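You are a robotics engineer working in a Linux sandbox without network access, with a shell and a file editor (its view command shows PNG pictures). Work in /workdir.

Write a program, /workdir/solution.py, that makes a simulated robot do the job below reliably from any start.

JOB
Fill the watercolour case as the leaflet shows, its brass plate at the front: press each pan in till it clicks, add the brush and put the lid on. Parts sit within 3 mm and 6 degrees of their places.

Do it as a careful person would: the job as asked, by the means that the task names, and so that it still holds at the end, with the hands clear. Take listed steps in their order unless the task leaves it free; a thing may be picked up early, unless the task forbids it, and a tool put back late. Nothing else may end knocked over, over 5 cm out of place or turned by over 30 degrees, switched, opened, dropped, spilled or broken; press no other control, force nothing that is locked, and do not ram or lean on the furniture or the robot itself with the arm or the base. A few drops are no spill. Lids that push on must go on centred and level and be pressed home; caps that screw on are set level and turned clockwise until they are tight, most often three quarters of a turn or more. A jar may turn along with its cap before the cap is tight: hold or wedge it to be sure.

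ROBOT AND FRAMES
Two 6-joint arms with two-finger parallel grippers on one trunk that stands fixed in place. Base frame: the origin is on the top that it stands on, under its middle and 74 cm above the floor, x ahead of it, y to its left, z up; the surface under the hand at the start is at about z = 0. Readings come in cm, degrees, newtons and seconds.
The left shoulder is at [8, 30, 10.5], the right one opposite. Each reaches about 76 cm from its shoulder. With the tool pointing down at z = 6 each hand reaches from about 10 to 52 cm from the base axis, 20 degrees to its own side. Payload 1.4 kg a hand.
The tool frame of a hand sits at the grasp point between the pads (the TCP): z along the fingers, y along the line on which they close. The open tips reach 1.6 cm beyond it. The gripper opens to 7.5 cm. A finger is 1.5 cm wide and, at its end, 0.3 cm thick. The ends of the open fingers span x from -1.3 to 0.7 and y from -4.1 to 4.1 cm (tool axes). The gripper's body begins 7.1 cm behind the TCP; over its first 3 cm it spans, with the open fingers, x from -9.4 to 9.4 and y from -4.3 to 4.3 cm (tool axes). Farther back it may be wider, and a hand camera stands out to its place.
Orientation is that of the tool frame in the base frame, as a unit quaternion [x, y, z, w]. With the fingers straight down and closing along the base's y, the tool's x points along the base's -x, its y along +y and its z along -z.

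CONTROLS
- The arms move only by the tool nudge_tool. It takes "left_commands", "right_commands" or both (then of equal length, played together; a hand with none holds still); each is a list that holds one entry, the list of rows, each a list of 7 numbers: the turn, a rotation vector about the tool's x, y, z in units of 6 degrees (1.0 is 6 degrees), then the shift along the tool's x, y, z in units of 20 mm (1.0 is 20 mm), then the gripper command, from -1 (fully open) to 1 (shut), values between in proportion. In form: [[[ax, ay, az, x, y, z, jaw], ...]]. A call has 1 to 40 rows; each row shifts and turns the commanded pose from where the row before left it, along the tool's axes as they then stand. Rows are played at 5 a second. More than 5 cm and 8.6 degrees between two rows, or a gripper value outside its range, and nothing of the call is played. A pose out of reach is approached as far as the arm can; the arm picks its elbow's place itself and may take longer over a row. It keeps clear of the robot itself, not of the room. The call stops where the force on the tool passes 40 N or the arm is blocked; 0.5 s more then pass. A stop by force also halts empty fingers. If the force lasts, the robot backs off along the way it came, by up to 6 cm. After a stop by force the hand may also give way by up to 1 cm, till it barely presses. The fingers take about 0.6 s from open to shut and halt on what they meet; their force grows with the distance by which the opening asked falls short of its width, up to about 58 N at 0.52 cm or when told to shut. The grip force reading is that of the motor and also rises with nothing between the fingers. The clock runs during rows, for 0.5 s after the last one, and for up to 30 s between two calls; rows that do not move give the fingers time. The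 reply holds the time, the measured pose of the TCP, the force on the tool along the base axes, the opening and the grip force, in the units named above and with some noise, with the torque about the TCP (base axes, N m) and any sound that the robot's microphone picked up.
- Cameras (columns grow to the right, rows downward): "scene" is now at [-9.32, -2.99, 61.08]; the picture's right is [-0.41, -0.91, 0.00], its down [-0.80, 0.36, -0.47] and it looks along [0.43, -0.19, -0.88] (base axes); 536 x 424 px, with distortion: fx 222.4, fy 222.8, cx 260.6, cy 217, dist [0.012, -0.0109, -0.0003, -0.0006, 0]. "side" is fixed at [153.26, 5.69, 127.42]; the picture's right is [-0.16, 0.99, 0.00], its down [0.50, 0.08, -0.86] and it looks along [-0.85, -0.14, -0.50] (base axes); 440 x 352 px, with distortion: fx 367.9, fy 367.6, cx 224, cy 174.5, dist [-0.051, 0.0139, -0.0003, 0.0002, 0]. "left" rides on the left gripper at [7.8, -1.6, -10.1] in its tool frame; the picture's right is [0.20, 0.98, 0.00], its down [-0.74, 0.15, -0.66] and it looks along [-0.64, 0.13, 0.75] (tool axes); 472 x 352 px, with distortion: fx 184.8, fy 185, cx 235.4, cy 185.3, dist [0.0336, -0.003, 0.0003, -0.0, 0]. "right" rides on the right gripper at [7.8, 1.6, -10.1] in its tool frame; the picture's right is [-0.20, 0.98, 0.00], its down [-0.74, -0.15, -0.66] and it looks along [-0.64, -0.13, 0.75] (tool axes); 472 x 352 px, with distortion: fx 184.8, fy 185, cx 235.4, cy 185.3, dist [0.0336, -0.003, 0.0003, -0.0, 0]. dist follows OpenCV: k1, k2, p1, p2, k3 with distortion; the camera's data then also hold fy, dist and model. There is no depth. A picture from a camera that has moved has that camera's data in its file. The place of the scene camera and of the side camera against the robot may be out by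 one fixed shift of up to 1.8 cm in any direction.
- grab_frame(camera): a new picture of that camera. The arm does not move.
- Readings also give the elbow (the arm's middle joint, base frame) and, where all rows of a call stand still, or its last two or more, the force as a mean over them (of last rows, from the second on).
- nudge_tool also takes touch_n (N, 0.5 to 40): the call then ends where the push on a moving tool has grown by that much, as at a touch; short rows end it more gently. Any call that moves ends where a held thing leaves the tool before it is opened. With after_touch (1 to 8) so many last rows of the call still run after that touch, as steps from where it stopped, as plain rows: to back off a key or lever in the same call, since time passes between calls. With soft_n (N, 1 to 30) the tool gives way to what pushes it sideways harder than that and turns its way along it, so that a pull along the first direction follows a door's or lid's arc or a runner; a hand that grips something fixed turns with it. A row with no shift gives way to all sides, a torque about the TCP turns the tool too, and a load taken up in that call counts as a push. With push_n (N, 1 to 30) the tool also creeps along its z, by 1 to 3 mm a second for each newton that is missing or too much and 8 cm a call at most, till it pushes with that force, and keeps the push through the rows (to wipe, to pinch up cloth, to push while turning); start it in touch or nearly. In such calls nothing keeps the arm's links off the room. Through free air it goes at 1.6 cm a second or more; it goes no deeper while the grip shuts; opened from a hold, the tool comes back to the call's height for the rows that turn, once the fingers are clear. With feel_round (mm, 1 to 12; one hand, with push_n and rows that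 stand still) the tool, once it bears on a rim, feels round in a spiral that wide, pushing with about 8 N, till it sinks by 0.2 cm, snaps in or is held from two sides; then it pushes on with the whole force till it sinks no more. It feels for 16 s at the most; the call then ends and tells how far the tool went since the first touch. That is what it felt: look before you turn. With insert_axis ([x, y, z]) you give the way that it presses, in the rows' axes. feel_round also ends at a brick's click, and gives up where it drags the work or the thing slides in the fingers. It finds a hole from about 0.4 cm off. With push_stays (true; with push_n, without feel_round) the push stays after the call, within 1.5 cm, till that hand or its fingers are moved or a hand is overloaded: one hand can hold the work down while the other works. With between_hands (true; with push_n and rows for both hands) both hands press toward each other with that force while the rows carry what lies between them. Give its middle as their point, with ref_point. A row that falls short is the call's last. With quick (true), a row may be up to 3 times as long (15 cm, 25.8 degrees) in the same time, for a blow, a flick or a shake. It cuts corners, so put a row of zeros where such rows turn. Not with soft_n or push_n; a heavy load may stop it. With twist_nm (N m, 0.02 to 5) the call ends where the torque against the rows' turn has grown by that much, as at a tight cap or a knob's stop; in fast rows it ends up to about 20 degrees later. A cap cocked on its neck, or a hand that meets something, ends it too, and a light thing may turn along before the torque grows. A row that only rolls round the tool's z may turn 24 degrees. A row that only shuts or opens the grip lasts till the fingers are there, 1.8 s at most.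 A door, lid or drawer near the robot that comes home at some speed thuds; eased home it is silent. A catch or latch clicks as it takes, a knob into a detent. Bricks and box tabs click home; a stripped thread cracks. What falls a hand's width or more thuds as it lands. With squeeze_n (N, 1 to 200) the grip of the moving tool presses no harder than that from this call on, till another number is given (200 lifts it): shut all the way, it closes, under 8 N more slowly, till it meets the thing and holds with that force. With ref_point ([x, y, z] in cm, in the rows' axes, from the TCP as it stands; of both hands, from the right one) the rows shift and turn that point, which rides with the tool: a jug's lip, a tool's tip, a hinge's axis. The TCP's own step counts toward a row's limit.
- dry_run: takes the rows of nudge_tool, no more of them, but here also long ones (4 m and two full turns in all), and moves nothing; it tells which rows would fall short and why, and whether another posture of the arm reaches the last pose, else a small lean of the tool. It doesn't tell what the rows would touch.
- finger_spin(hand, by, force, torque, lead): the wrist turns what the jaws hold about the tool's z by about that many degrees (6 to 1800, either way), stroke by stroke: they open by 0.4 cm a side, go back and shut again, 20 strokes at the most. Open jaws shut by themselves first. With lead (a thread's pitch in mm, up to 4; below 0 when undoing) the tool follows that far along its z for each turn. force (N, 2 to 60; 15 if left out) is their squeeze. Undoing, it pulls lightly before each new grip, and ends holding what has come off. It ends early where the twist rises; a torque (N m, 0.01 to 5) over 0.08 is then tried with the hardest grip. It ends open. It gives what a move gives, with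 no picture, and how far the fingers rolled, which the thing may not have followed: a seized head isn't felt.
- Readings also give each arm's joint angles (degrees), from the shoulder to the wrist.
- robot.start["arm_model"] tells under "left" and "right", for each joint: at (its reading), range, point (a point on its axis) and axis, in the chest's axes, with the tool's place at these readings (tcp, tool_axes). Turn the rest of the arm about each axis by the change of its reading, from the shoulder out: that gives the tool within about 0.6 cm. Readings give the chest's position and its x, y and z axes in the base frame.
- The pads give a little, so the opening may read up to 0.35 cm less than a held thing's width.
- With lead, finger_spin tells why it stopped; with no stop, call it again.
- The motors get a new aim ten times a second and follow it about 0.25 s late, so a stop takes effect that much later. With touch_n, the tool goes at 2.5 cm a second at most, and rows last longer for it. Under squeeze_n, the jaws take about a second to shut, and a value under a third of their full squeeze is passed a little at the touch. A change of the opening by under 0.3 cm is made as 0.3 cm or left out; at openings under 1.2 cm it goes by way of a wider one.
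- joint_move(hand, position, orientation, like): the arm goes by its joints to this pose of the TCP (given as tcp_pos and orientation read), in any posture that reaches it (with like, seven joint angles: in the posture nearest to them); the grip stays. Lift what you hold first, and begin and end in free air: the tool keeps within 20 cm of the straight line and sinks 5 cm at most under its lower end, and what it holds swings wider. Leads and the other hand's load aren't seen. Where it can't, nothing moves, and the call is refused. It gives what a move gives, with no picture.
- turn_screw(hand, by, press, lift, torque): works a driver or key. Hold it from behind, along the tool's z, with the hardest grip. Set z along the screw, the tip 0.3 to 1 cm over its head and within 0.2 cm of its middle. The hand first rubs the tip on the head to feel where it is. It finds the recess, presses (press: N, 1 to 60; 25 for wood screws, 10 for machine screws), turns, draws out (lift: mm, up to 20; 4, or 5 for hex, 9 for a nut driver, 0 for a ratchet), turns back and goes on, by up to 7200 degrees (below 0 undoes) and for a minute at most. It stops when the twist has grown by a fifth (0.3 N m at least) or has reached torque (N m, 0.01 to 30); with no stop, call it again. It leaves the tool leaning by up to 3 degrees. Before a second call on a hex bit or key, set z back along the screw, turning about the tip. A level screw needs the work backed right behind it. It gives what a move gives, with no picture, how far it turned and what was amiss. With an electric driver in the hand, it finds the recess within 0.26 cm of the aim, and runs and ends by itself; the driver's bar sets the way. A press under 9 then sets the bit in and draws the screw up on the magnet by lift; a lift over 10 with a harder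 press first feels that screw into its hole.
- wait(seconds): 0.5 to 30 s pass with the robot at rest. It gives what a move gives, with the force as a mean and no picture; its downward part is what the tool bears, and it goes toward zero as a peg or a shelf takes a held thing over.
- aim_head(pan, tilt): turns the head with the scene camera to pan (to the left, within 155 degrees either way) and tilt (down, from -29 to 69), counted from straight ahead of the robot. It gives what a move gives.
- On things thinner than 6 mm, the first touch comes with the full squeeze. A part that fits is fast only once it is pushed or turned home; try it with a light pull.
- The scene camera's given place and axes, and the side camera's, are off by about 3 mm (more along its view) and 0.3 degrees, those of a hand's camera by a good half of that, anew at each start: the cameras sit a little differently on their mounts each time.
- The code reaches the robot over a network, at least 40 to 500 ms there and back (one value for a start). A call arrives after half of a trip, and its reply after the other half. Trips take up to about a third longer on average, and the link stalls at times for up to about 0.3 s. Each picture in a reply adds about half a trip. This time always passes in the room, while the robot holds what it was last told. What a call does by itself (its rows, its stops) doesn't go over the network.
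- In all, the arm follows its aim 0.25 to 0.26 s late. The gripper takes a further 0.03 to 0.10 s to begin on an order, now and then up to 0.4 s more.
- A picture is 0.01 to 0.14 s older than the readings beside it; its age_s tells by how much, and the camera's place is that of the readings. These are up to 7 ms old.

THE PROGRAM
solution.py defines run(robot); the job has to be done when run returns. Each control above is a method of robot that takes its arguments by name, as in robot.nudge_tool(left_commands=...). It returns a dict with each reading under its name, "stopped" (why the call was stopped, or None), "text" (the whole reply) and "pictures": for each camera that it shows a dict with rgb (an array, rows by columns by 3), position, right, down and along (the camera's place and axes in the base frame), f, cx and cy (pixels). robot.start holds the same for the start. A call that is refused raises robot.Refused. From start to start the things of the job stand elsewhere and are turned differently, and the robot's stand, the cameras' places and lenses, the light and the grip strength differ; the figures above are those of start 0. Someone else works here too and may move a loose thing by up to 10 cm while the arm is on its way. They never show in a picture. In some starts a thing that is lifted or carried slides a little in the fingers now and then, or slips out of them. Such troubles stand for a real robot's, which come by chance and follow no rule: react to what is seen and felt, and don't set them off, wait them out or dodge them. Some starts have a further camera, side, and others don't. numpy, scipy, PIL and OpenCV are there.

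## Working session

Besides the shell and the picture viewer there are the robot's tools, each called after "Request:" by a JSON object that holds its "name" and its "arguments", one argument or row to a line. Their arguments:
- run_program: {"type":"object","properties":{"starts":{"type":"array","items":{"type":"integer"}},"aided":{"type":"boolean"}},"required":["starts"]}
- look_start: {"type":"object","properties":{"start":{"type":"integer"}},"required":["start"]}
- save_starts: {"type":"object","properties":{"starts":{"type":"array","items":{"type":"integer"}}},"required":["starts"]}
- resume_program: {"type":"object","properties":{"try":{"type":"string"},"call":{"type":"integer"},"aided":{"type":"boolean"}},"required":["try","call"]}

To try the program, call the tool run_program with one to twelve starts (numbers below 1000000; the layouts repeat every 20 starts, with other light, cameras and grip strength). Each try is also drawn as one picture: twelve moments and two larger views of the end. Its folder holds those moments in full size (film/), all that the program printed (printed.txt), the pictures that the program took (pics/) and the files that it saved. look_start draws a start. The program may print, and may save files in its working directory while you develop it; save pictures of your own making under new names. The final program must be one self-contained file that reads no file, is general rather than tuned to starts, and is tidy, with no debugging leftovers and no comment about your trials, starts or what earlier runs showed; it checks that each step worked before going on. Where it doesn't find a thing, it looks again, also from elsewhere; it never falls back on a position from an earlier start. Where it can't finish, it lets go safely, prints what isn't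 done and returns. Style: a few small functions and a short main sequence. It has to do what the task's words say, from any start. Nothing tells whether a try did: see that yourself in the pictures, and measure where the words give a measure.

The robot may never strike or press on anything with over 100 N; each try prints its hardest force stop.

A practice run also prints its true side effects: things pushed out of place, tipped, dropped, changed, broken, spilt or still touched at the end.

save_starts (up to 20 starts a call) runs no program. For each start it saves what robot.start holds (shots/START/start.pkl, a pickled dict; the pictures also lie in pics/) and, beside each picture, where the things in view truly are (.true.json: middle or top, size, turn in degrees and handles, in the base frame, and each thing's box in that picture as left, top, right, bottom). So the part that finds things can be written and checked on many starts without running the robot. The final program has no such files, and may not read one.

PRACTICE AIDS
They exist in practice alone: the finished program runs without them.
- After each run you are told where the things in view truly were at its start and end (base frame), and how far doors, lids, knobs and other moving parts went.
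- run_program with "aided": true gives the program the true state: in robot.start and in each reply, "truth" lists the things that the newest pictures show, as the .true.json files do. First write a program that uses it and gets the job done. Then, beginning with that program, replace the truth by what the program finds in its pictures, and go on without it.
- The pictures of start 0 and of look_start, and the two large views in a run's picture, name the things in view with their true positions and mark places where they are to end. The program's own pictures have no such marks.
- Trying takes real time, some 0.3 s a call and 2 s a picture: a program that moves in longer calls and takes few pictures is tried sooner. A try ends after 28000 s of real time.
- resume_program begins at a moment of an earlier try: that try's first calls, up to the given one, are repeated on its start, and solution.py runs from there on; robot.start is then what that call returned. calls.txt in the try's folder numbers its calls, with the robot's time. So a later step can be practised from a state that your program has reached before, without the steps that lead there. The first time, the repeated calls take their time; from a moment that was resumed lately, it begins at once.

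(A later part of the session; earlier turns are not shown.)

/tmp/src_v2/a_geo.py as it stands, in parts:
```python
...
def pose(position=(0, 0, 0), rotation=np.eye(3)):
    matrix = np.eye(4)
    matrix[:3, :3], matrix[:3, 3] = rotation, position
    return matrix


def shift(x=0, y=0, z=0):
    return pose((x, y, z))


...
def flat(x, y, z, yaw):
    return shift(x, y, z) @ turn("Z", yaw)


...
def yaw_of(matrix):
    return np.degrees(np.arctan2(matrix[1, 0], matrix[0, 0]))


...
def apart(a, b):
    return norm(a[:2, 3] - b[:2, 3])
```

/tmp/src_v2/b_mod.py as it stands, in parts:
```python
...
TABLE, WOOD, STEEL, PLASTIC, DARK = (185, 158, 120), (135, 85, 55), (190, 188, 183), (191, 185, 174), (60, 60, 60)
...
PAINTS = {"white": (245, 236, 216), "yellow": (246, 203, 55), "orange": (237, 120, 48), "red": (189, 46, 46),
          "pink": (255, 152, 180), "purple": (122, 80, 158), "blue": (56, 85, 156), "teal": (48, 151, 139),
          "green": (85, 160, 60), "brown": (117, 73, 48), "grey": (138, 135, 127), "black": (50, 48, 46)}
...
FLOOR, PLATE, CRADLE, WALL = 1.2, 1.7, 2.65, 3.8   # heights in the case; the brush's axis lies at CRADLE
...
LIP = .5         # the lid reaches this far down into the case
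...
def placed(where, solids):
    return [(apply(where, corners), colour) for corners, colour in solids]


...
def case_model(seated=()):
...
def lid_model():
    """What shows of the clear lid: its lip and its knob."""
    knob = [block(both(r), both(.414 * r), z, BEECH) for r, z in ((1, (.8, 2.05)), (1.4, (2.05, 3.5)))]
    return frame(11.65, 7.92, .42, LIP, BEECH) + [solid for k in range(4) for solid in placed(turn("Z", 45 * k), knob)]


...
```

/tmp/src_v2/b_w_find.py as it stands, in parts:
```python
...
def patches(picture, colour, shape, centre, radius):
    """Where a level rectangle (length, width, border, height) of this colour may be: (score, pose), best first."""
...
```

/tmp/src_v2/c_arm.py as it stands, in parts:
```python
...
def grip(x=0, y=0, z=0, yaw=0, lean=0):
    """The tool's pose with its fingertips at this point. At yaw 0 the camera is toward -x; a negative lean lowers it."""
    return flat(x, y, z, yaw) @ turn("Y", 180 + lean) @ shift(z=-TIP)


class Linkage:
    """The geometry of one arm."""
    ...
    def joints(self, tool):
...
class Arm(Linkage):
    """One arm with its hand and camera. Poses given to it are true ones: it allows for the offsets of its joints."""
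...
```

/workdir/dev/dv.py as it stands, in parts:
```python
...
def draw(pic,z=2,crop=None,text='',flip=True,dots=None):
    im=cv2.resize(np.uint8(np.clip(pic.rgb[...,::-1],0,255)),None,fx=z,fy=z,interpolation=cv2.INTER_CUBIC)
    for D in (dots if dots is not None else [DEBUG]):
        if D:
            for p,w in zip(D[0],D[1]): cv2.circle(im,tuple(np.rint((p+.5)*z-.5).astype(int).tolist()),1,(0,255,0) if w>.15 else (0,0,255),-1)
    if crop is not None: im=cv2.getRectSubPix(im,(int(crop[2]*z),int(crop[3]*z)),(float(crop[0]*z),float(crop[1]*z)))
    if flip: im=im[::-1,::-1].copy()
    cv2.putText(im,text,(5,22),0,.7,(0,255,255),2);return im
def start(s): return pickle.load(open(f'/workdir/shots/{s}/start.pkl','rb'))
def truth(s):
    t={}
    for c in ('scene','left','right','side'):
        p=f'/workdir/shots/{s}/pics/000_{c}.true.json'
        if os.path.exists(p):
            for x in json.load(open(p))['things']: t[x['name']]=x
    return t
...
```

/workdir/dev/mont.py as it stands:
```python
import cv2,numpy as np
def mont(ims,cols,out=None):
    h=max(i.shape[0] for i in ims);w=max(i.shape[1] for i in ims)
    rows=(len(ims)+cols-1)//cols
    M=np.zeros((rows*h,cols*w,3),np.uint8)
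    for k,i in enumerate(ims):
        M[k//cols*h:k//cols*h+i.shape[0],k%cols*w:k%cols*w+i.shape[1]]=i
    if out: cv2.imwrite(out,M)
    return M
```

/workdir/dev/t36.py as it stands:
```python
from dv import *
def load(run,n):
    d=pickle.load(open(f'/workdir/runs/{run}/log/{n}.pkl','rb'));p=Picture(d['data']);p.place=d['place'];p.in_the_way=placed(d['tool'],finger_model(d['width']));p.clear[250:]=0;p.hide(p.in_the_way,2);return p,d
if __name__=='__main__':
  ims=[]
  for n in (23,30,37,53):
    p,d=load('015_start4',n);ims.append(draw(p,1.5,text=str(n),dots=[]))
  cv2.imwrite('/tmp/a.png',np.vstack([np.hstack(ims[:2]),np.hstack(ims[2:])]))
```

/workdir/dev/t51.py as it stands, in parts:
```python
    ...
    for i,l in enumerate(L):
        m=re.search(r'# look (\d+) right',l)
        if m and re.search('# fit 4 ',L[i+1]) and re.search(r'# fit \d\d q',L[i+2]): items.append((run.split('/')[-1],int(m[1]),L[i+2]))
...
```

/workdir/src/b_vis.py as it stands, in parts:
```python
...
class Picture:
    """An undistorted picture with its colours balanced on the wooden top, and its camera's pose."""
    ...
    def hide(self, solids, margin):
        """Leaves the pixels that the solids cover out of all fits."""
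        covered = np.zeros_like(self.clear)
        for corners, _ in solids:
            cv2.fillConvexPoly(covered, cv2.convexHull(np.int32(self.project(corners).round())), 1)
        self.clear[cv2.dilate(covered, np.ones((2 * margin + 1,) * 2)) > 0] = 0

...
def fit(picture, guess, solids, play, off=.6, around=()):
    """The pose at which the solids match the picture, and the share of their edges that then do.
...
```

```bash
cd /workdir/dev && ls; grep -l dry_run *.py; grep -B30 'out of reach' ../runs/018_start16/trace.txt | grep -v 'miss\|right n\|left n' | head -20 | cut -c1-150; cat > t55.py <<'E'
from dv import *
class R:pass
for s in range(20):
    r=R();r.start=start(s);t=truth(s);A=Arm(r,'left');B=Arm(r,'right')
    for n,v in t.items():
        if ' pan' in n and 'board' not in n:
            c=v.get('centre') or v.get('middle');P=flat(c[0],c[1],.9,v['yaw']);d=apart(P,pose(A.base))
            if d<18.5:
                o=[(round(apart(P@grip(0,0,1.1,y,-6)@A.mount,pose(A.base)),1),np.rint(A.joints(P@grip(0,0,1.1,y,-6))[1:]).astype(int).tolist()) for y in (0,90,180,270) if abs(A.joints(P@grip(0,0,1.1,y,-6))[5])<125]
                print(s,n[:6],c[:2],v['yaw'],round(d,1),o)
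print(start(0)['arm_model']['left'])
E
python3 t55.py
```

```text
ba0.pkl
ba0.py
dv.py
e1.py
e10.py
e11.py
e2.py
e3.py
e4.py
e5.py
e6.py
e7.py
e8.py
e9.py
hook.py
kin.py
mk.sh
mont.py
sh2.py
show.py
t1.pkl
t1.py
t10.py
t2.py
t20.py
t21.py
t22.py
t23.py
t24.py
t25.py
t26.py
t27.py
t28.py
t29.py
t3.pkl
t3.py
t30.py
t31.py
t32.py
t33.py
t34.py
t35.py
t36.py
t37.py
t38.py
t39.py
t4.py
t40.py
t41.py
t42.py
t5.py
t50.py
t51.py
t52.py
t53.py
t54.py
t6.py
t7.py
t8.py
t9.py
vis0.py
x2.py
xa.py
xl.py
xlib.py
e9.py
    # fit 36 q0.78 [26.27 -21.17 -0.07 | -76.1 t0.5] d [-0.28  0.4  -0.42  0.02  0.22 -0.07]
    # look 252 right [20.42 -13.43 6.27 | -78.1 t153.8] off [ 0.85  0.43 -0.83  0.21  1.16 -3.87]
    # fit 4 q0.89 [20.01 -12.64 3.95 | -76.4 t9.8] d [-0.01  0.16 -0.02 -0.01  0.   -0.  ]
    # fit 36 q0.77 [26.32 -21.11 -0.01 | -75.6 t0.2] d [-0.02 -0.05  0.29 -0.09 -0.04  0.03]
  # truth fit_in blue w ([20.2, -12.7, 2.2], -76.0, 0) rel (array([-9.57, -3.65,  2.2 ]), -1.0, 0)
  # < fit_in True
# truth add_pan blue w ([20.2, -12.7, 2.2], -76.0, 0) rel (array([-9.57, -3.65,  2.2 ]), -1.0, 0)
# > add_pan 261 teal
  # find_case [26.05 -21.20 0.01 | -75.6 t0.4]
  # > bring_pan_near 263 teal
    # TROUBLE bring_pan_near the teal pan is out of reach
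    # truth bring_pan_near teal w ([16.7, 19.5, 1.9], -97.0, 0) rel (array([-41.58,   1.31,   1.9 ]), -22.0, 0)
  # TROUBLE add_pan the teal pan is out of reach
  # truth add_pan teal w ([16.7, 19.5, 1.9], -97.0, 0) rel (array([-41.58,   1.31,   1.9 ]), -22.0, 0)
# > let_go 263
# > add_pan 263 teal
  # find_case [26.03 -21.19 0.04 | -75.6 t0.3]
  # > bring_pan_near 264 teal
    # TROUBLE bring_pan_near the teal pan is out of reach
    # truth bring_pan_near teal w ([16.7, 19.5, 1.9], -97.0, 0) rel (array([-41.58,   1.31,   1.9 ]), -22.0, 0)
16 teal w [16.7, 19.5] -97.0 15.0 [(np.float64(10.2), [-23, 142, 56, 4, 46]), (np.float64(11.2), [-22, 142, 55, -3, -32]), (np.float64(22.6), [-28, 145, 66, -5, -119])]
19 teal w [21.9, 20.6] 71.0 18.5 [(np.float64(23.5), [-17, 139, 59, -6, -94]), (np.float64(17.2), [-16, 138, 56, 6, 71]), (np.float64(10.6), [-12, 135, 51, -1, -10])]
{'at': [0.51, 25.21, 0.0, 76.85, 78.96, 89.48, 0.6], 'range': [[-148.0, 173.0], [-88.0, 118.0], [0.0, 0.0], [2.0, 175.0], [-88.0, 88.0], [2.0, 178.0], [-118.0, 118.0]], 'point': [[6.0, 30.0, -4.09], [8.0, 29.98, 0.0], [8.0, 29.98, 0.0], [19.24, 29.88, 23.89], [44.45, 29.65, 24.64], [48.27, 29.62, 17.17], [44.26, 29.63, 13.71]], 'axis': [[0.0, 0.0, -1.0], [0.0089, 1.0, 0.0], [0.0, 0.0, 0.0], [0.0089, 1.0, 0.0], [0.0089, 1.0, 0.0], [0.9998, -0.0089, -0.0178], [0.0179, 0.0088, 0.9998]], 'slides': [False, False, False, False, False, False, False], 'tcp': [39.63, 29.5, 0.69], 'tool_axes': [[-0.9998, -0.0014, 0.0179], [-0.0016, 1.0, -0.0088], [-0.0179, -0.0088, -0.9998]]}
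```

```bash
cd /workdir/dev && cat e9.py; ls ../runs | head -60 | tr '\n' ' '; for d in ../runs/*start2; do grep -l 'itself\|dry' $d/*.txt 2>/dev/null; done
```

```text
def run(robot):
    sys.stdout=open('out.txt','w',buffering=1);a=Arm(robot,'right');rng=np.random.default_rng(0);out=[]
    for k in range(150):
        be=rng.uniform(-60,70);roll=rng.uniform(-105,105);lean=rng.uniform(-25,15);z=rng.uniform(3,10)
        at=lambda r: hand(6+r*np.cos(np.radians(be)),-30+r*np.sin(np.radians(be)),z,be-roll,lean)
        poses=a.path(a.reading(),at(30),12)[-18:]+[at(r) for r in np.arange(29,9,-1.)];rows=[];cur=a.reading()
        for p in poses:
            rows.append([*(untwist(inv(cur)@p)/[6,6,6,2,2,2]).tolist(),-1]);cur=p
        try: r=robot.dry_run(right_commands=[rows]);out.append((poses,r['text']))
        except robot.Refused as e: print('refused',e)
        if k<3: print(len(rows),out[-1][1])
    pickle.dump(out,open('dry.pkl','wb'))
002_start2 003_start2 004_start0 004_start4 005_start10 006_start4 007_start10 008_start10 009_start10 010_start0 010_start10 011_start0 011_start10 011_start4 011_start5 012_start14 012_start4 012_start5 014_start2 015_start12 015_start4 015_start5 016_start10 016_start12 016_start16 016_start2 017_start10 017_start12 018_start0 018_start1 018_start10 018_start12 018_start14 018_start16 018_start18 018_start2 ../runs/014_start2/calls.txt
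```

```bash
cd /workdir/dev && cat > t56.py <<'E'
from dv import *
import re
out=pickle.load(open('/workdir/runs/014_start2/dry.pkl','rb'));L=Linkage('right');M=shift(7.8,1.6,-10.1)
print(out[0][1][:600]);R=[]
for poses,text in out:
    m=re.search(r'[Rr]ows? (\d+)',text)
    k=int(m[1])-1 if m else len(poses)
    if k<len(poses)-20 or k<1: continue
    T=poses[k-1];q=L.joints(T);R.append([apart(T,pose(L.base)),apart(T@M,pose(L.base)),T[2,3],*q[1:],'itself' in text])
R=np.array(R,float);R=R[np.argsort(abs(R[:,7]))];print(R[abs(R[:,7])<100][::2].round(0).astype(int))
E
python3 t56.py
```

```text
right hand would fall short: row 29, 30, 31 (row 29: the arm would meet the robot's body; short by 1.1 cm and 0.0 degrees; no clear posture reaches the last pose from here)
[[ 13   5   9 -26 133  69   0   0   0]
 [ 13   4  10 -33 133  69   0   2   0]
 [ 16   6   8 -32 136  59   1   3   0]
 [ 16   6  10 -33 134  62  -1  -4   0]
 [ 14   7   6 -13 131  67   1  -6   0]
 [ 11   6   7 -12 132  73   2  -8   0]
 [ 10   6   9 -15 130  79  -2   8   0]
 [ 10   6   8 -15 132  77  -2  10   0]
 [ 10   5   7 -24 138  71  -1  11   0]
 [ 10   6   4 -17 141  65  -2  12   0]
 [ 12   3  10 -30 132  73  -1 -12   0]
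 [ 12   6   5 -28 141  63   1  13   0]
 [ 16   7   7 -22 134  61  -2 -13   0]
 [ 17   9   4 -13 136  54  -1 -14   0]
 [ 10   6   9 -28 133  76   0  15   0]
 [ 17   8   3 -30 148  44   6  16   0]
 [ 13   6   7 -40 143  60   5  17   0]
 [ 18   8   5 -22 138  51  -5 -20   0]
 [ 11   6   6 -15 135  71   4 -21   0]
 [ 14   6   7 -21 134  65  -1 -22   0]
 [ 10   6   4 -34 147  63   2  22   0]
 [ 10   8   8 -22 134  76  -3  22   0]
 [ 16   6   9 -33 135  61  -8 -24   0]
 [ 13   7   5 -15 137  64   3 -25   0]
 [ 10   8  10 -24 131  80  -3  26   0]
 [ 10   9  10 -21 131  81  -6  27   0]
 [ 13   7   5 -23 139  63  -1 -29   0]
 [ 10   7   8 -44 141  71   7  31   0]
 [ 10   7  10 -44 138  74   8  31   0]
 [ 13  11   8 -20 133  70  -2  32   0]
 [ 10   9  10 -29 133  78  -2  32   0]
 [ 11   6   7 -30 139  70  -1 -33   0]
 [ 14  14   7 -11 131  72  -8  36   0]
 [ 11   8   8 -20 135  75   8 -36   0]
 [ 10   8  10 -46 138  74  10  37   0]
 [ 11  10   8 -29 136  73   0  37   0]
 [ 11   8   7 -48 145  67  14  39   0]
 [ 10   5   9 -44 138  74  -9 -39   0]
 [ 11   9   8 -40 139  71   9  40   0]
 [ 12   8   5 -26 142  64   1 -41   0]
 [ 11  13  10 -23 133  80 -10  43   0]
 [ 11   7   8 -42 141  70 -11 -45   0]
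 [ 11   7   9 -43 138  73 -13 -48   0]
 [ 13  13   4 -25 144  61   1  49   0]
 [ 13  13   6 -29 140  65   4  50   0]
 [ 12  10   9 -28 134  76   3 -52   0]
 [ 13  15   6 -20 140  67 -10  52   0]
 [ 11  12  10 -35 134  78   4  53   0]
 [ 13   9   4 -38 147  59 -15 -53   0]
 [ 13   8   3 -41 152  56 -20 -56   0]
 [ 13   9   8 -38 140  68 -16 -57   0]
 [ 13  16   4 -24 144  64  -7  60   0]
 [ 13  14   6 -32 141  67   8  61   0]
 [ 14  14   3 -31 147  57  14  62   0]
 [ 12  12   9 -31 137  76   3 -63   0]
 [ 13  16   5 -28 142  67   0  64   0]
 [ 13  16   3 -25 147  61  -7  64   0]
 [ 14  15   4 -31 146  59  15  67   0]
 [ 16  16   3 -17 142  58   8 -68   0]
 [ 12  16   9 -32 137  77  -2  68   0]
 [ 14  12   7 -34 140  67 -20 -70   0]
 [ 14  18   4 -25 146  63 -11  71   0]
 [ 13  12   8 -37 138  73 -21 -73   0]
 [ 13  16   6 -32 142  68   7  74   0]
 [ 13  15   7 -31 142  71   5 -75   0]
 [ 13  14   6 -32 142  69  -8 -78   0]
 [ 13  15   9 -33 137  77   5 -79   0]
 [ 14  18   7 -29 140  70   1  80   0]
 [ 13  18   6 -32 142  70   5  83   0]
 [ 14  16   4 -29 145  65  -2 -85   0]
 [ 14  18   4 -29 144  64  18  87   0]
 [ 13  15   7 -33 139  74 -15 -90   0]
 [ 13  16   6 -33 141  73 -10 -94   0]
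 [ 12  17   9 -34 136  81  23  99   0]]
```

```bash
cd /workdir && for s in 0 1 2 10 12 14; do echo == $s; sed -n '/> add_brush/,/> add_lid/p' runs/018_start$s/trace.txt | grep 'fit 5 \|truth\|find_brush\|TROUBLE add' | cut -c1-135; done
```

```text
== 0
    # find_brush [34.58 -57.93 2.40 | 15.5 t0.3]
    # fit 5 q0.84 [34.73 -57.79 2.55 | 15.4 t0.5] d [-0.    0.79 -0.12  0.18  0.09  0.15]
    # fit 5 q0.86 [34.74 -57.84 2.55 | 15.3 t0.6] d [-0.    0.07 -0.13 -0.01 -0.05 -0.  ]
  # fit 5 q0.89 [29.66 -17.99 5.90 | -92.0 t0.3] d [-0.    0.23 -0.22 -0.    0.01  0.  ]
  # fit 5 q0.94 [29.71 -17.58 4.16 | -92.4 t0.2] d [-0.    0.27  0.02 -0.    0.01  0.  ]
  # fit 5 q0.79 [29.48 -17.20 2.87 | -92.4 t0.5] d [ 0.   -0.59 -0.32 -0.23 -0.07  0.2 ]
  # TROUBLE add_brush the brush is not centred
  # truth add_brush brush ([29.0, -17.4, 2.7], 177.0, 90) rel (array([-0.2 , -0.01,  2.7 ]), -90.0, 90)
    # find_brush [29.56 -17.36 2.79 | -92.7 t0.6]
    # fit 5 q0.88 [29.73 -17.46 2.82 | -92.2 t0.2] d [0.   0.35 0.47 0.09 0.18 0.03]
    # fit 5 q0.82 [29.70 -17.46 2.83 | -92.4 t0.3] d [ 0.   -0.05 -0.14  0.   -0.04  0.01]
  # fit 5 q0.79 [29.54 -17.77 5.85 | -92.2 t0.4] d [-0.    0.37  0.1  -0.   -0.01  0.  ]
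  # fit 5 q0.77 [29.77 -17.70 4.22 | -92.6 t0.5] d [-0.    0.39 -0.03 -0.   -0.    0.  ]
  # fit 5 q0.76 [29.60 -17.42 2.85 | -92.4 t0.6] d [ 0.   -0.65 -0.31 -0.01  0.02  0.21]
# truth add_brush brush ([29.1, -17.6, 2.7], 177.0, 90) rel (array([-0.01,  0.1 ,  2.7 ]), -90.0, 90)
== 1
    # find_brush [22.66 -68.66 2.81 | -5.3 t0.2]
    # fit 5 q0.81 [22.82 -68.70 3.00 | -5.3 t0.1] d [ 0.    0.06 -0.07  0.16 -0.02  0.2 ]
    # fit 5 q0.79 [22.81 -68.67 2.99 | -5.4 t0.1] d [ 0.    0.21 -0.07 -0.02  0.03 -0.02]
  # fit 5 q0.80 [26.87 -24.12 6.00 | -89.9 t0.7] d [-0.    0.27 -0.05 -0.    0.01  0.  ]
  # fit 5 q0.85 [26.72 -24.19 4.27 | -89.7 t0.4] d [-0.    0.28 -0.03 -0.    0.    0.  ]
  # fit 5 q0.82 [26.67 -23.99 2.86 | -89.7 t0.6] d [ 0.   -0.54 -0.17 -0.32  0.01  0.2 ]
  # TROUBLE add_brush the brush is not centred
  # truth add_brush brush ([29.0, -24.1, 2.7], -180.0, 90) rel (array([-0.2,  0.2,  2.7]), -90.0, 90)
    # find_brush [26.81 -24.12 2.80 | -89.6 t0.4]
    # fit 5 q0.87 [26.86 -24.03 2.87 | -89.6 t0.1] d [ 0.    0.31 -0.03 -0.09  0.05  0.06]
    # fit 5 q0.85 [26.79 -24.03 2.88 | -89.6 t0.2] d [-0.   -0.09  0.04  0.01 -0.07  0.01]
  # fit 5 q0.83 [26.75 -24.60 5.72 | -89.5 t0.8] d [-0.    0.31  0.08 -0.   -0.02  0.  ]
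  # fit 5 q0.85 [26.75 -24.34 4.29 | -89.9 t0.6] d [-0.    0.19 -0.   -0.    0.    0.  ]
  # fit 5 q0.86 [26.75 -24.37 2.85 | -89.9 t0.7] d [ 0.   -0.66 -0.5   0.08  0.02  0.19]
# truth add_brush brush ([29.0, -24.5, 2.7], -180.0, 90) rel (array([0.2, 0.2, 2.7]), -90.0, 90)
== 2
    # find_brush [30.79 -55.02 2.07 | -6.7 t0.0]
    # fit 5 q0.76 [30.97 -54.87 2.22 | -6.7 t0.1] d [0.   0.15 0.03 0.17 0.16 0.15]
    # fit 5 q0.72 [30.97 -54.88 2.22 | -6.9 t0.2] d [ 0.    0.08 -0.2  -0.01 -0.01 -0.  ]
  # fit 5 q0.80 [25.17 -17.01 5.72 | -93.4 t0.6] d [-0.    0.25 -0.06 -0.   -0.   -0.  ]
  # fit 5 q0.84 [25.04 -16.82 4.25 | -93.6 t0.7] d [-0.    0.24 -0.06 -0.   -0.   -0.  ]
  # fit 5 q0.85 [24.94 -16.57 2.87 | -93.8 t0.6] d [ 0.   -0.69 -0.39 -0.24 -0.05  0.21]
  # TROUBLE add_brush the brush is not centred
  # truth add_brush brush ([26.3, -16.7, 2.7], 176.0, 90) rel (array([-0.11,  0.09,  2.7 ]), -90.0, 90)
    # find_brush [25.14 -16.73 2.77 | -94.1 t0.3]
    # fit 5 q0.61 [24.98 -16.59 3.11 | -93.8 t0.7] d [-0.   -0.39  0.26 -0.13 -0.17  0.34]
    # fit 5 q0.62 [24.95 -16.57 3.11 | -93.8 t0.7] d [-0.   -0.04 -0.02 -0.01 -0.03  0.  ]
  # fit 5 q0.77 [25.04 -17.30 5.89 | -93.6 t0.5] d [ 0.   -0.38 -0.07 -0.02 -0.01  0.  ]
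  # fit 5 q0.73 [25.01 -17.19 4.16 | -93.7 t0.2] d [ 0.   -0.04  0.   -0.01 -0.01 -0.  ]
  # fit 5 q0.85 [24.87 -17.07 2.87 | -94.3 t1.0] d [ 0.   -0.84 -0.59  0.05 -0.08  0.23]
# truth add_brush brush ([26.3, -16.9, 2.8], 176.0, 90) rel (array([0.09, 0.11, 2.8 ]), -90.0, 90)
== 10
    # find_brush [29.94 -55.46 2.47 | 0.3 t0.4]
    # fit 5 q0.83 [30.58 -55.42 2.38 | 0.2 t0.1] d [-0.    0.33 -0.06  0.64  0.04 -0.09]
    # fit 5 q0.80 [30.58 -55.41 2.38 | 0.1 t0.1] d [ 0.    0.06 -0.11 -0.01  0.   -0.  ]
  # fit 5 q0.84 [32.02 -16.26 5.90 | -92.8 t0.7] d [ 0.    0.51  0.15 -0.   -0.03  0.  ]
  # fit 5 q0.72 [31.14 -16.31 4.32 | -93.2 t0.7] d [ 0.    0.38 -0.13 -0.   -0.01  0.  ]
  # fit 5 q0.86 [31.24 -15.92 2.88 | -93.5 t0.8] d [ 0.   -0.66 -0.43 -0.49 -0.1   0.24]
  # TROUBLE add_brush the brush is not centred
  # truth add_brush brush ([31.8, -16.2, 2.7], 176.0, 90) rel (array([-0.4 , -0.03,  2.7 ]), -90.0, 90)
    # find_brush [31.31 -16.04 2.79 | -93.3 t0.6]
    # fit 5 q0.83 [31.41 -16.06 2.82 | -93.3 t0.8] d [ 0.   -0.17  0.04  0.02  0.1   0.02]
    # fit 5 q0.83 [31.41 -16.06 2.82 | -93.2 t0.8] d [ 0.   -0.03  0.03  0.   -0.    0.01]
  # fit 5 q0.81 [31.37 -16.79 5.94 | -93.2 t0.4] d [-0.    0.05 -0.11 -0.   -0.03  0.  ]
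  # fit 5 q0.85 [31.42 -16.77 4.23 | -93.4 t0.1] d [-0.    0.09 -0.04 -0.   -0.01  0.  ]
  # fit 5 q0.85 [31.31 -16.67 2.89 | -93.6 t1.2] d [ 0.   -1.   -0.6   0.21 -0.08  0.22]
  # TROUBLE add_brush the brush is not centred
  # truth add_brush brush ([31.8, -16.9, 2.8], 176.0, 90) rel (array([0.3 , 0.02, 2.8 ]), -90.0, 90)
    # find_brush [31.45 -16.96 2.76 | -93.6 t1.0]
    # fit 5 q0.77 [31.41 -16.82 2.83 | -93.2 t1.1] d [ 0.   -0.1   0.44 -0.14 -0.05  0.07]
    # fit 5 q0.79 [31.37 -16.82 2.82 | -93.2 t1.1] d [ 0.    0.01  0.03 -0.   -0.04 -0.  ]
  # fit 5 q0.78 [31.47 -16.71 5.86 | -92.9 t0.4] d [-0.    0.35  0.18 -0.   -0.03  0.  ]
  # fit 5 q0.84 [31.40 -16.58 4.34 | -93.2 t0.3] d [-0.    0.2  -0.03 -0.    0.    0.  ]
  # fit 5 q0.86 [31.32 -16.39 2.91 | -93.8 t1.2] d [ 0.   -0.97 -0.83 -0.09 -0.09  0.24]
# truth add_brush brush ([31.8, -16.6, 2.8], 176.0, 90) rel (array([ 0. , -0. ,  2.8]), -90.0, 90)
== 12
    # find_brush [33.81 -67.53 2.22 | 7.3 t0.0]
    # fit 5 q0.86 [34.03 -67.38 2.42 | 7.5 t0.2] d [ 0.   -0.15  0.16  0.24  0.12  0.2 ]
    # fit 5 q0.80 [34.02 -67.32 2.42 | 7.3 t0.1] d [ 0.    0.03 -0.11 -0.    0.06  0.  ]
  # fit 5 q0.84 [29.25 -27.63 5.87 | -91.4 t0.5] d [ 0.    0.37  0.02 -0.   -0.01  0.  ]
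  # fit 5 q0.85 [29.14 -27.77 4.20 | -92.0 t0.4] d [ 0.    0.29 -0.03 -0.   -0.    0.  ]
  # fit 5 q0.82 [29.05 -27.56 2.82 | -92.1 t0.6] d [ 0.   -0.79 -0.51 -0.08 -0.02  0.19]
# truth add_brush brush ([30.3, -27.9, 2.7], 178.0, 90) rel (array([-0. ,  0.1,  2.7]), -90.0, 90)
== 14
    # find_brush [18.78 -64.13 2.48 | -3.7 t0.1]
    # fit 5 q0.83 [18.83 -64.21 2.64 | -4.3 t0.2] d [ 0.    0.32 -0.56  0.05 -0.08  0.16]
    # fit 5 q0.78 [18.85 -64.12 2.65 | -4.0 t0.2] d [ 0.   -0.07  0.26  0.01  0.1   0.01]
  # fit 5 q0.87 [28.22 -26.04 5.78 | -89.9 t0.1] d [-0.    0.12 -0.16 -0.    0.    0.  ]
  # fit 5 q0.91 [28.15 -26.01 4.17 | -90.0 t0.3] d [-0.    0.2  -0.04 -0.    0.    0.  ]
  # fit 5 q0.84 [28.07 -25.79 2.83 | -89.8 t0.6] d [ 0.   -0.63 -0.32 -0.07 -0.06  0.19]
# truth add_brush brush ([28.4, -26.0, 2.7], -180.0, 90) rel (array([0. , 0. , 2.7]), -90.0, 90)
```

```bash
cd /workdir && for s in 0 1 2 10 12 14; do echo == $s; sed -n '/> add_brush/,/> add_lid/p' runs/018_start$s/trace.txt | awk '/miss/{a=b;b=c;c=d;d=e;e=$0} /truth add_brush/{print b,c,$0}' | sed 's/  */ /g; s/truth add_brush brush.*rel//' | cut -c1-135; done; sed -n '/> add_brush/,/> add_lid/p' runs/018_start10/trace.txt | head -48 | cut -c1-130
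```

```text
== 0
 # miss [-0.06 -0.09 -0.09] # miss [0.01 0.02 0.08] #  (array([-0.2 , -0.01, 2.7 ]), -90.0, 90)
 # miss [-0.02 0.01 -0.08] # miss [ 0.03 -0. 0.05] #  (array([-0.01, 0.1 , 2.7 ]), -90.0, 90)
== 1
 # miss [-0.04 -0.02 -0.19] # miss [-0.05 -0.08 0.01] #  (array([-0.2, 0.2, 2.7]), -90.0, 90)
 # miss [0.02 0.06 0.05] # miss [-0.01 0.09 0.09] #  (array([0.2, 0.2, 2.7]), -90.0, 90)
== 2
 # miss [ 0.07 -0. 0.13] # miss [-0.12 0.07 0.03] #  (array([-0.11, 0.09, 2.7 ]), -90.0, 90)
 # miss [0.02 0.09 0.15] # miss [0.02 0.09 0.15] #  (array([0.09, 0.11, 2.8 ]), -90.0, 90)
== 10
 # miss [ 0. -0.1 -0.07] # miss [ 0.04 0.07 -0.05] #  (array([-0.4 , -0.03, 2.7 ]), -90.0, 90)
 # miss [ 0.01 0.06 -0.08] # miss [ 0.02 -0.04 0.04] #  (array([0.3 , 0.02, 2.8 ]), -90.0, 90)
 # miss [-0.12 -0.07 -0.14] # miss [-0.05 -0.07 0.03] #  (array([ 0. , -0. , 2.8]), -90.0, 90)
== 12
 # miss [-0.04 0.05 0.05] # miss [-0. -0.05 -0. ] #  (array([-0. , 0.1, 2.7]), -90.0, 90)
== 14
 # miss [-0.03 -0.1 -0.12] # miss [-0.02 0.05 0.02] #  (array([0. , 0. , 2.7]), -90.0, 90)
# > add_brush 507
508 t802.5 right n19  p[26.42, -52.3, 10.32] F[-1.6, 1.6, -1.3] g5.4 
  # find_case [32.28 -16.39 -0.84 | -93.2 t2.2]
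  # > take_brush 509
510 t805.7 right n7  p[30.96, -56.03, 11.58] F[-3.2, 3.5, -2.7] g5.4 
    # look 511 right [30.58 -55.65 11.78 | 133.5 t179.8] off [ 0.37  0.15 -0.49  1.71  1.14  1.36]
    # find_brush [29.94 -55.46 2.47 | 0.3 t0.4]
512 t809.1 right n10  p[27.28, -55.91, 7.64] F[1.9, -2.5, 1.5] g3.0 
    # look 513 right [26.88 -55.56 7.89 | -179.6 t179.5] off [ 0.37  0.15 -0.49  1.71  1.14  1.36]
    # fit 5 q0.83 [30.58 -55.42 2.38 | 0.2 t0.1] d [-0.    0.33 -0.06  0.64  0.04 -0.09]
514 t811.5 right n6  p[31.19, -55.67, 5.16] F[-2.7, 2.6, -0.4] g3.0 
    # miss [0.19 0.08 0.12]
    # look 515 right [30.77 -55.32 5.37 | -179.9 t179.5] off [ 0.37  0.15 -0.49  1.71  1.14  1.36]
    # fit 5 q0.80 [30.58 -55.41 2.38 | 0.1 t0.1] d [ 0.    0.06 -0.11 -0.01  0.   -0.  ]
516 t813.2 right n3  p[30.99, -55.89, 4.75] F[0.7, 0.1, 0.9] g3.0 
    # miss [-0.   -0.14  0.11]
517 t814.6 right n3  p[31.02, -55.64, 4.53] F[-0.1, 1.0, 0.5] g3.0 
    # miss [ 0.03  0.11 -0.1 ]
518 t816.1 right n4  p[30.88, -55.75, 3.23] F[-0.2, 0.1, 0.9] g3.0 
    # miss [-0.1  -0.   -0.01]
519 t818.1 right n1 {'squeeze_n': 25} p[30.85, -55.79, 2.99] F[1.0, -0.9, 1.4] g1.03 
520 t820.0 right n6  p[30.83, -55.74, 7.43] F[-0.7, 0.6, -2.5] g1.03 
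  # miss [-0.04  0.06 -0.31]
521 t824.4 right n18  p[32.41, -15.83, 6.76] F[0.4, -1.3, 2.1] g1.03 
  # look 522 right [32.06 -16.13 6.75 | 87.0 t179.7] off [ 0.37  0.15 -0.49  1.71  1.14  1.36]
  # fit 5 q0.84 [32.02 -16.26 5.90 | -92.8 t0.7] d [ 0.    0.51  0.15 -0.   -0.03  0.  ]
  # fit 51 q0.77 [31.31 -16.23 0.07 | -93.4 t0.6] d [-0.31  0.47 -0.22 -0.11 -0.97  0.07]
523 t826.5 right n4  p[31.54, -15.83, 5.18] F[2.4, 0.7, 1.1] g1.03 
  # miss [-0.14  0.01  0.03]
  # look 524 right [31.19 -16.19 5.17 | 86.8 t179.9] off [ 0.37  0.16 -0.46  1.66  1.32  1.24]
  # fit 5 q0.72 [31.14 -16.31 4.32 | -93.2 t0.7] d [ 0.    0.38 -0.13 -0.   -0.01  0.  ]
  # fit 51 q0.75 [31.34 -16.27 0.09 | -93.3 t0.3] d [ 0.02 -0.03  0.03 -0.03  0.    0.06]
525 t828.3 right n3  p[31.69, -15.9, 4.73] F[-2.5, -1.1, -0.5] g1.03 
  # miss [ 0.   -0.1  -0.07]
526 t829.7 right n3  p[31.72, -15.73, 3.8] F[0.4, 0.6, 0.0] g1.03 
  # miss [ 0.04  0.07 -0.05]
527 t830.8 right n2  p[31.72, -15.85, 3.63] F[0.3, 0.9, 1.7] g1.03 
  # miss [ 0.04 -0.05  0.13]
528 t832.0 right n1  p[31.7, -15.86, 3.59] F[-0.2, 0.3, 1.5] g1.6 
529 t834.0 right n6  p[31.58, -15.92, 8.09] F[-0.6, -0.6, -2.0] g1.6 
  # miss [-0.14 -0.07  0.05]
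530 t837.9 right n16  p[29.58, -15.78, 7.98] F[-2.5, -0.9, -1.2] g1.6 
  # look 531 right [29.25 -16.11 8.10 | 176.5 t179.7] off [ 0.37  0.18 -0.41  1.6   1.42  1.2 ]
  # fit 51 q0.61 [31.29 -16.42 -0.01 | -93.1 t0.4] d [-0.26 -0.22  0.12  0.11 -0.05 -0.07]
  # fit 5 q0.86 [31.24 -15.92 2.88 | -93.5 t0.8] d [ 0.   -0.66 -0.43 -0.49 -0.1   0.24]
  # TROUBLE add_brush the brush is not centred
  # truth add_brush brush ([31.8, -16.2, 2.7], 176.0, 90) rel (array([-0.4 , -0.03,  2.7 ]), -90.0, 90)
# > let_go 531
```

```bash
cd /workdir && for s in 0 1 2 10 12 14; do echo == $s; sed -n '/< fit_in/h; /> add_lid/,$p' runs/018_start$s/trace.txt | sed -n '/< fit_in/,$p' | grep 'look\|fit \|find_' | head -4| cut -c1-125; done; ls runs/018_start10/pics | tail -70 | tr '\n' ' '
```

```text
== 0
  # look 537 right [29.50 -17.67 12.34 | -151.9 t177.2] off [ 0.19  0.11 -0.4  -1.04  1.31  2.43]
  # fit 51 q0.57 [29.61 -17.50 -0.03 | -92.1 t0.2] d [ 0.08 -0.12  0.25 -0.08  0.01 -0.02]
  # fit 12 q0.72 [29.67 -17.57 3.35 | -92.2 t0.3] d [ 0.1  -0.1  -0.11  0.08  0.08  0.07]
== 1
  # look 516 right [26.74 -24.54 12.35 | -149.4 t179.0] off [-0.42  0.11  0.8   4.23 -1.26 -1.32]
  # fit 51 q0.56 [26.89 -24.36 0.01 | -89.4 t0.3] d [ 0.23 -0.2  -0.01  0.04  0.17  0.02]
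  # fit 12 q0.66 [26.97 -24.40 3.38 | -89.5 t0.4] d [ 0.02 -0.14 -0.08  0.06  0.08  0.07]
== 2
  # look 600 right [24.59 -17.10 12.07 | -123.6 t178.3] off [0.61 0.66 0.09 3.01 1.55 0.37]
  # fit 51 q0.61 [25.11 -16.96 -0.01 | -93.5 t0.1] d [ 0.12 -0.04 -0.05 -0.01  0.17  0.02]
  # fit 12 q0.83 [25.13 -17.00 3.37 | -93.6 t0.5] d [ 0.34 -0.28 -0.12  0.03  0.03  0.08]
== 10
  # look 612 right [31.40 -16.68 12.44 | -138.3 t178.4] off [ 0.39  0.17 -0.43  1.46  1.52  1.09]
  # fit 51 q0.46 [31.57 -16.55 0.03 | -93.1 t0.3] d [ 0.19 -0.05  0.04  0.06  0.12  0.03]
  # find_case None
  # look 616 right [31.67 -16.28 12.04 | -151.8 t179.1] off [ 0.39  0.17 -0.43  1.46  1.52  1.09]
== 12
  # look 485 right [28.83 -27.74 12.50 | -151.8 t178.2] off [-0.71  0.38  0.14  2.68 -1.38  1.65]
  # fit 51 q0.59 [29.13 -27.67 -0.04 | -91.6 t0.1] d [ 0.1   0.    0.1  -0.06  0.09 -0.05]
  # fit 12 q0.69 [29.16 -27.69 3.31 | -91.6 t0.2] d [ 0.04  0.   -0.03  0.01  0.03  0.05]
== 14
  # look 454 right [28.01 -25.80 12.34 | -149.2 t178.7] off [-0.14  0.16 -0.08  0.87 -1.5  -3.8 ]
  # fit 51 q0.53 [28.20 -25.96 -0.03 | -89.8 t0.1] d [ 0.07 -0.07  0.01 -0.02  0.1  -0.06]
  # fit 12 q0.67 [28.28 -26.02 3.32 | -89.9 t0.2] d [ 0.07 -0.09 -0.07  0.06  0.08  0.06]
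699_right.json 699_right.png 701_right.json 701_right.png 703_right.json 703_right.png 705_scene.json 705_scene.png 707_right.json 707_right.png 709_right.json 709_right.png 711_right.json 711_right.png 713_right.json 713_right.png 715_right.json 715_right.png 717_right.json 717_right.png 719_right.json 719_right.png 721_scene.json 721_scene.png 723_right.json 723_right.png 725_right.json 725_right.png 727_right.json 727_right.png 729_right.json 729_right.png 731_right.json 731_right.png 733_right.json 733_right.png 735_right.json 735_right.png 737_scene.json 737_scene.png 739_right.json 739_right.png 741_right.json 741_right.png 743_right.json 743_right.png 745_right.json 745_right.png 747_right.json 747_right.png 749_right.json 749_right.png 751_right.json 751_right.png 753_scene.json 753_scene.png 755_right.json 755_right.png 757_right.json 757_right.png 759_right.json 759_right.png 761_right.json 761_right.png 763_right.json 763_right.png 765_right.json 765_right.png 767_right.json 767_right.png 
```

```bash
cd /workdir/dev && cat > t57.py <<'E'
from t36 import *
from PIL import Image
ims=[]
for run,n in (('018_start10',612),('018_start14',454)):
    p,d=load(run,n);seat=shift(z=WALL-LIP)
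    T,q=fit(p,d['case'],case_model(d['seated']),(2,2,2,1,1,1),1.3,placed(d['case']@seat,lid_model()));ims.append(draw(p,1.7,text='%.2f'%q))
j=json.load(open('/workdir/runs/018_start10/pics/705_scene.json'));print(j)
j['rgb']=np.array(Image.open('/workdir/runs/018_start10/pics/705_scene.png').convert('RGB'))
im=cv2.resize(j['rgb'][60:350,100:490,::-1],(ims[0].shape[1],ims[0].shape[0]),interpolation=cv2.INTER_CUBIC)
cv2.imwrite('/tmp/a.png',np.vstack([np.hstack(ims),np.hstack([im,im*0])]))
E
python3 t57.py
```

```text
{'position': [-8.69, -1.5, 61.2], 'right': [-0.2008, -0.9796, 0.0], 'down': [-0.8545, 0.1752, -0.489], 'along': [0.479, -0.0982, -0.8723], 'f': 223.5, 'cx': 260.6, 'cy': 217.0, 'fy': 223.9, 'dist': [0.012, -0.0109, -0.0003, -0.0006, 0], 'model': 'radial', 'age_s': 0.051}
```

View /tmp/a.png

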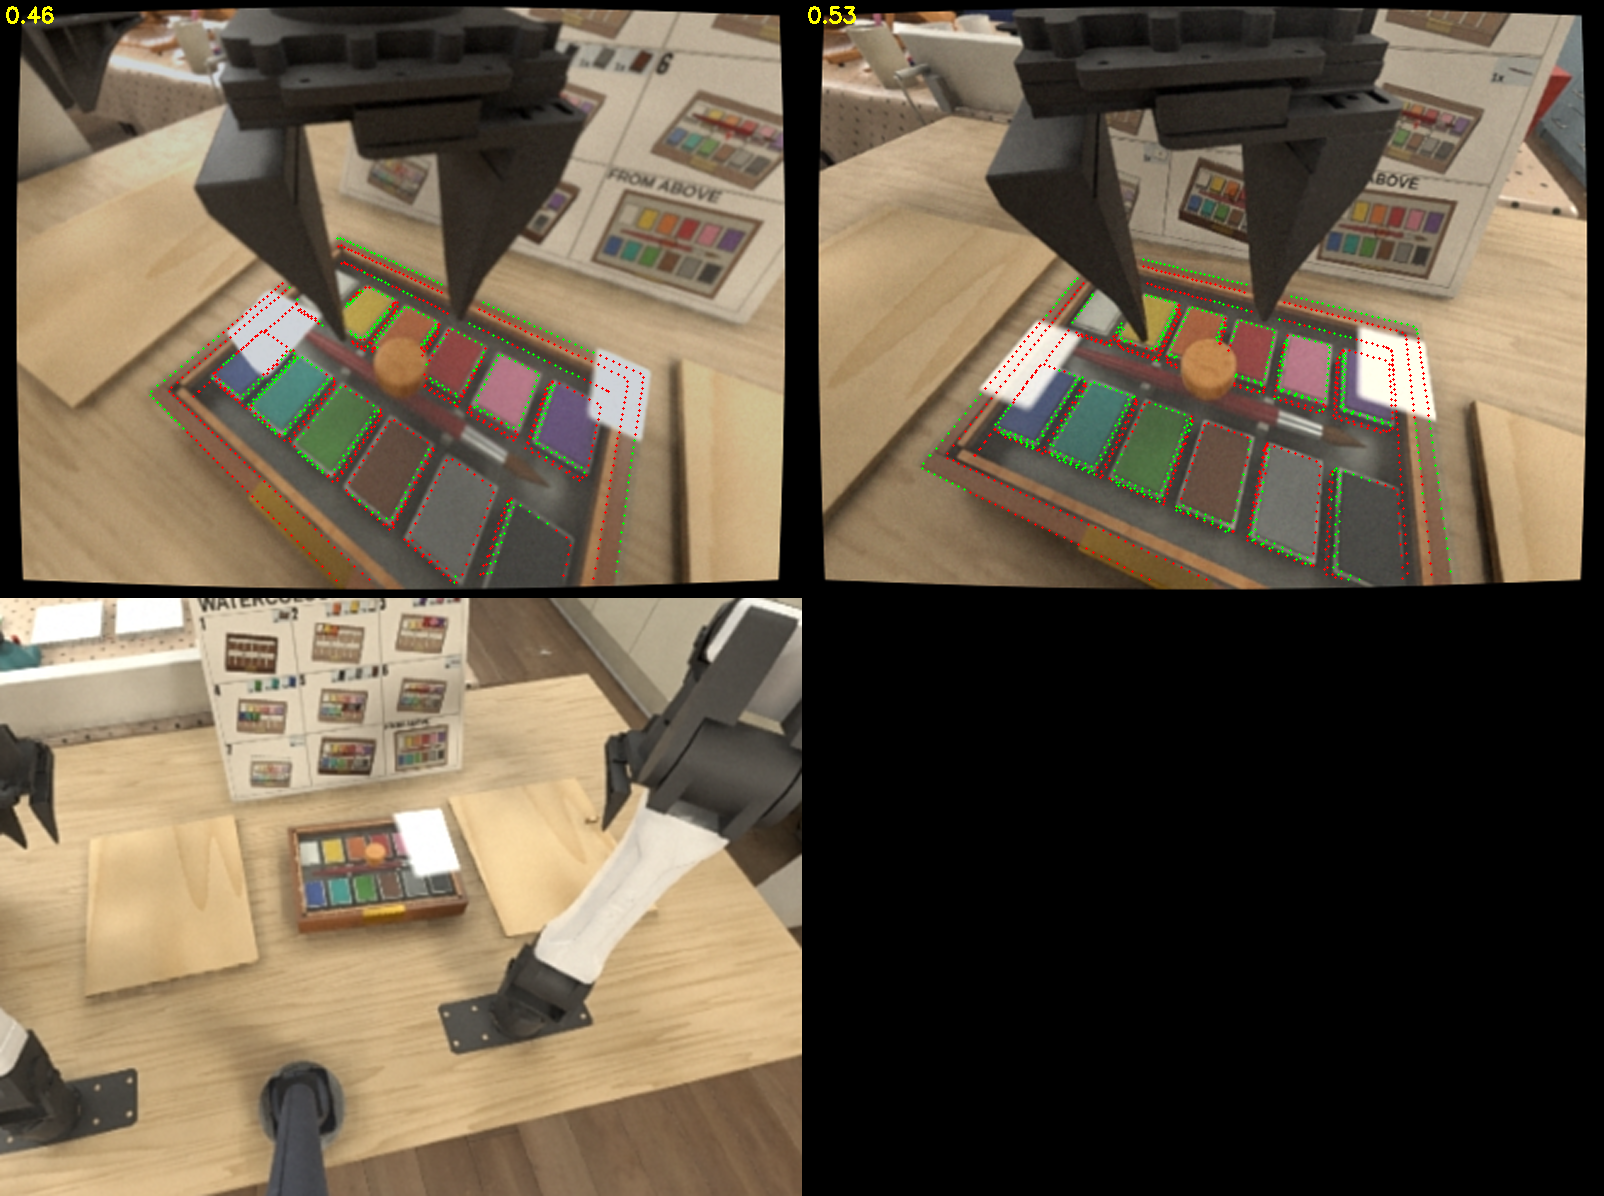

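```bash
cd /workdir/dev && cat > t58.py <<'E'
from t36 import *
from PIL import Image
import glob,re
def shaded(S,c,k=1): return [(a,c if b==STEEL else b if b==WOOD else tuple(k*v for v in b)) for a,b in S]
for run in sorted(glob.glob('/workdir/runs/01[78]_start*')):
    txt=open(run+'/trace.txt').read()
    if '> add_lid' not in txt: continue
    L=txt[txt.index('> add_lid'):].split('\n');k=0
    for i,l in enumerate(L):
        m=re.search(r'# look (\d+) right',l)
        if m and ('fit 51' in L[i+1]+L[i+2] or 'fit 15' in L[i+1]+L[i+2]):
            p,d=load(run.split('/')[-1],int(m[1]));S=case_model(d['seated']);ar=[]
            if d['held'] is not None: p.hide(placed(d['tool']@d['held'],lid_model()),2)
            else: ar=placed(d['case']@shift(z=3.3),lid_model())
            o=[fit(p,d['case'],s,(2,2,2,1,1,1),1.8,ar) for s in (S,shaded(S,(130,128,125)),shaded(S,(95,93,90)),shaded(S,(95,93,90),.8))]
            p.clear[cv2.dilate(np.uint8(p.rgb.min(2)>205),np.ones((7,7)))>0]=0
            o+=[fit(p,d['case'],s,(2,2,2,1,1,1),1.8,ar) for s in (S,shaded(S,(130,128,125)),shaded(S,(95,93,90)))]
            print(run[-11:],m[1],d['held'] is None,len(d['seated']),np.array([q for T,q in o]),np.array([norm((T-o[0][0])[:3,3]) for T,q in o[1:]]))
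j=json.load(open('/workdir/runs/018_start10/pics/705_scene.json'))
j['rgb']=np.array(Image.open('/workdir/runs/018_start10/pics/705_scene.png').convert('RGB'));p=Picture(j)
S=case_model(list(PAINTS))
for sc,w in patches(p,WOOD,(25.4,18,1.4,3),np.array([31,-16.]),24)[:3]:
    print(sc,w[:3,3],yaw_of(w),[round(fit(p,w@flat(0,0,-3,f),s,(2,2,4,2,2,1),2)[1],2) for s in (S,shaded(S,(130,128,125)),shaded(S,(95,93,90))) for f in (0,180)])
E
python3 t58.py
```

```text
/018_start0 523 False 12 [0.63 0.77 0.79 0.78 0.68 0.82 0.83] [0.03 0.02 0.03 0.   0.03 0.02]
/018_start0 525 False 12 [0.59 0.72 0.72 0.71 0.64 0.8  0.81] [0.02 0.02 0.02 0.   0.02 0.02]
/018_start0 537 True 12 [0.57 0.75 0.76 0.76 0.61 0.8  0.81] [0.04 0.02 0.03 0.   0.03 0.02]
/018_start1 502 False 12 [0.57 0.72 0.74 0.73 0.63 0.8  0.81] [0.02 0.02 0.02 0.   0.03 0.02]
/018_start1 504 False 12 [0.57 0.74 0.74 0.74 0.65 0.82 0.83] [0.02 0.02 0.02 0.   0.02 0.02]
/018_start1 516 True 12 [0.56 0.72 0.73 0.72 0.59 0.77 0.78] [0.02 0.01 0.02 0.   0.02 0.01]
018_start10 598 False 12 [0.53 0.75 0.77 0.76 0.58 0.82 0.84] [0.03 0.02 0.03 0.   0.03 0.02]
018_start10 600 False 12 [0.54 0.75 0.76 0.75 0.59 0.82 0.84] [0.02 0.01 0.03 0.   0.02 0.01]
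018_start10 612 True 12 [0.46 0.69 0.73 0.71 0.5  0.75 0.79] [0.03 0.02 0.03 0.   0.03 0.02]
018_start12 471 False 12 [0.64 0.75 0.75 0.76 0.72 0.83 0.84] [0.03 0.02 0.03 0.   0.03 0.02]
018_start12 473 False 12 [0.62 0.73 0.74 0.73 0.71 0.84 0.85] [0.03 0.02 0.03 0.   0.03 0.02]
018_start12 485 True 12 [0.59 0.75 0.76 0.75 0.63 0.8  0.81] [0.03 0.02 0.03 0.   0.03 0.02]
018_start14 440 False 12 [0.57 0.71 0.72 0.72 0.65 0.81 0.82] [0.03 0.02 0.03 0.   0.03 0.02]
018_start14 442 False 12 [0.61 0.72 0.73 0.72 0.69 0.82 0.82] [0.02 0.02 0.02 0.   0.02 0.02]
018_start14 454 True 12 [0.53 0.72 0.73 0.72 0.59 0.78 0.79] [0.03 0.02 0.03 0.   0.03 0.02]
/018_start2 586 False 12 [0.68 0.83 0.86 0.86 0.72 0.87 0.9 ] [0.02 0.   0.01 0.   0.02 0.  ]
/018_start2 588 False 12 [0.67 0.8  0.83 0.84 0.7  0.84 0.88] [0.01 0.   0.01 0.   0.01 0.  ]
/018_start2 600 True 12 [0.61 0.77 0.78 0.78 0.63 0.8  0.81] [0.01 0.02 0.01 0.   0.01 0.02]
0.17119185403017978 [ 32.   -16.33   3.  ] 86.61417322834647 [np.float64(0.16), np.float64(0.39), np.float64(0.12), np.float64(0.53), np.float64(0.15), np.float64(0.54)]
```

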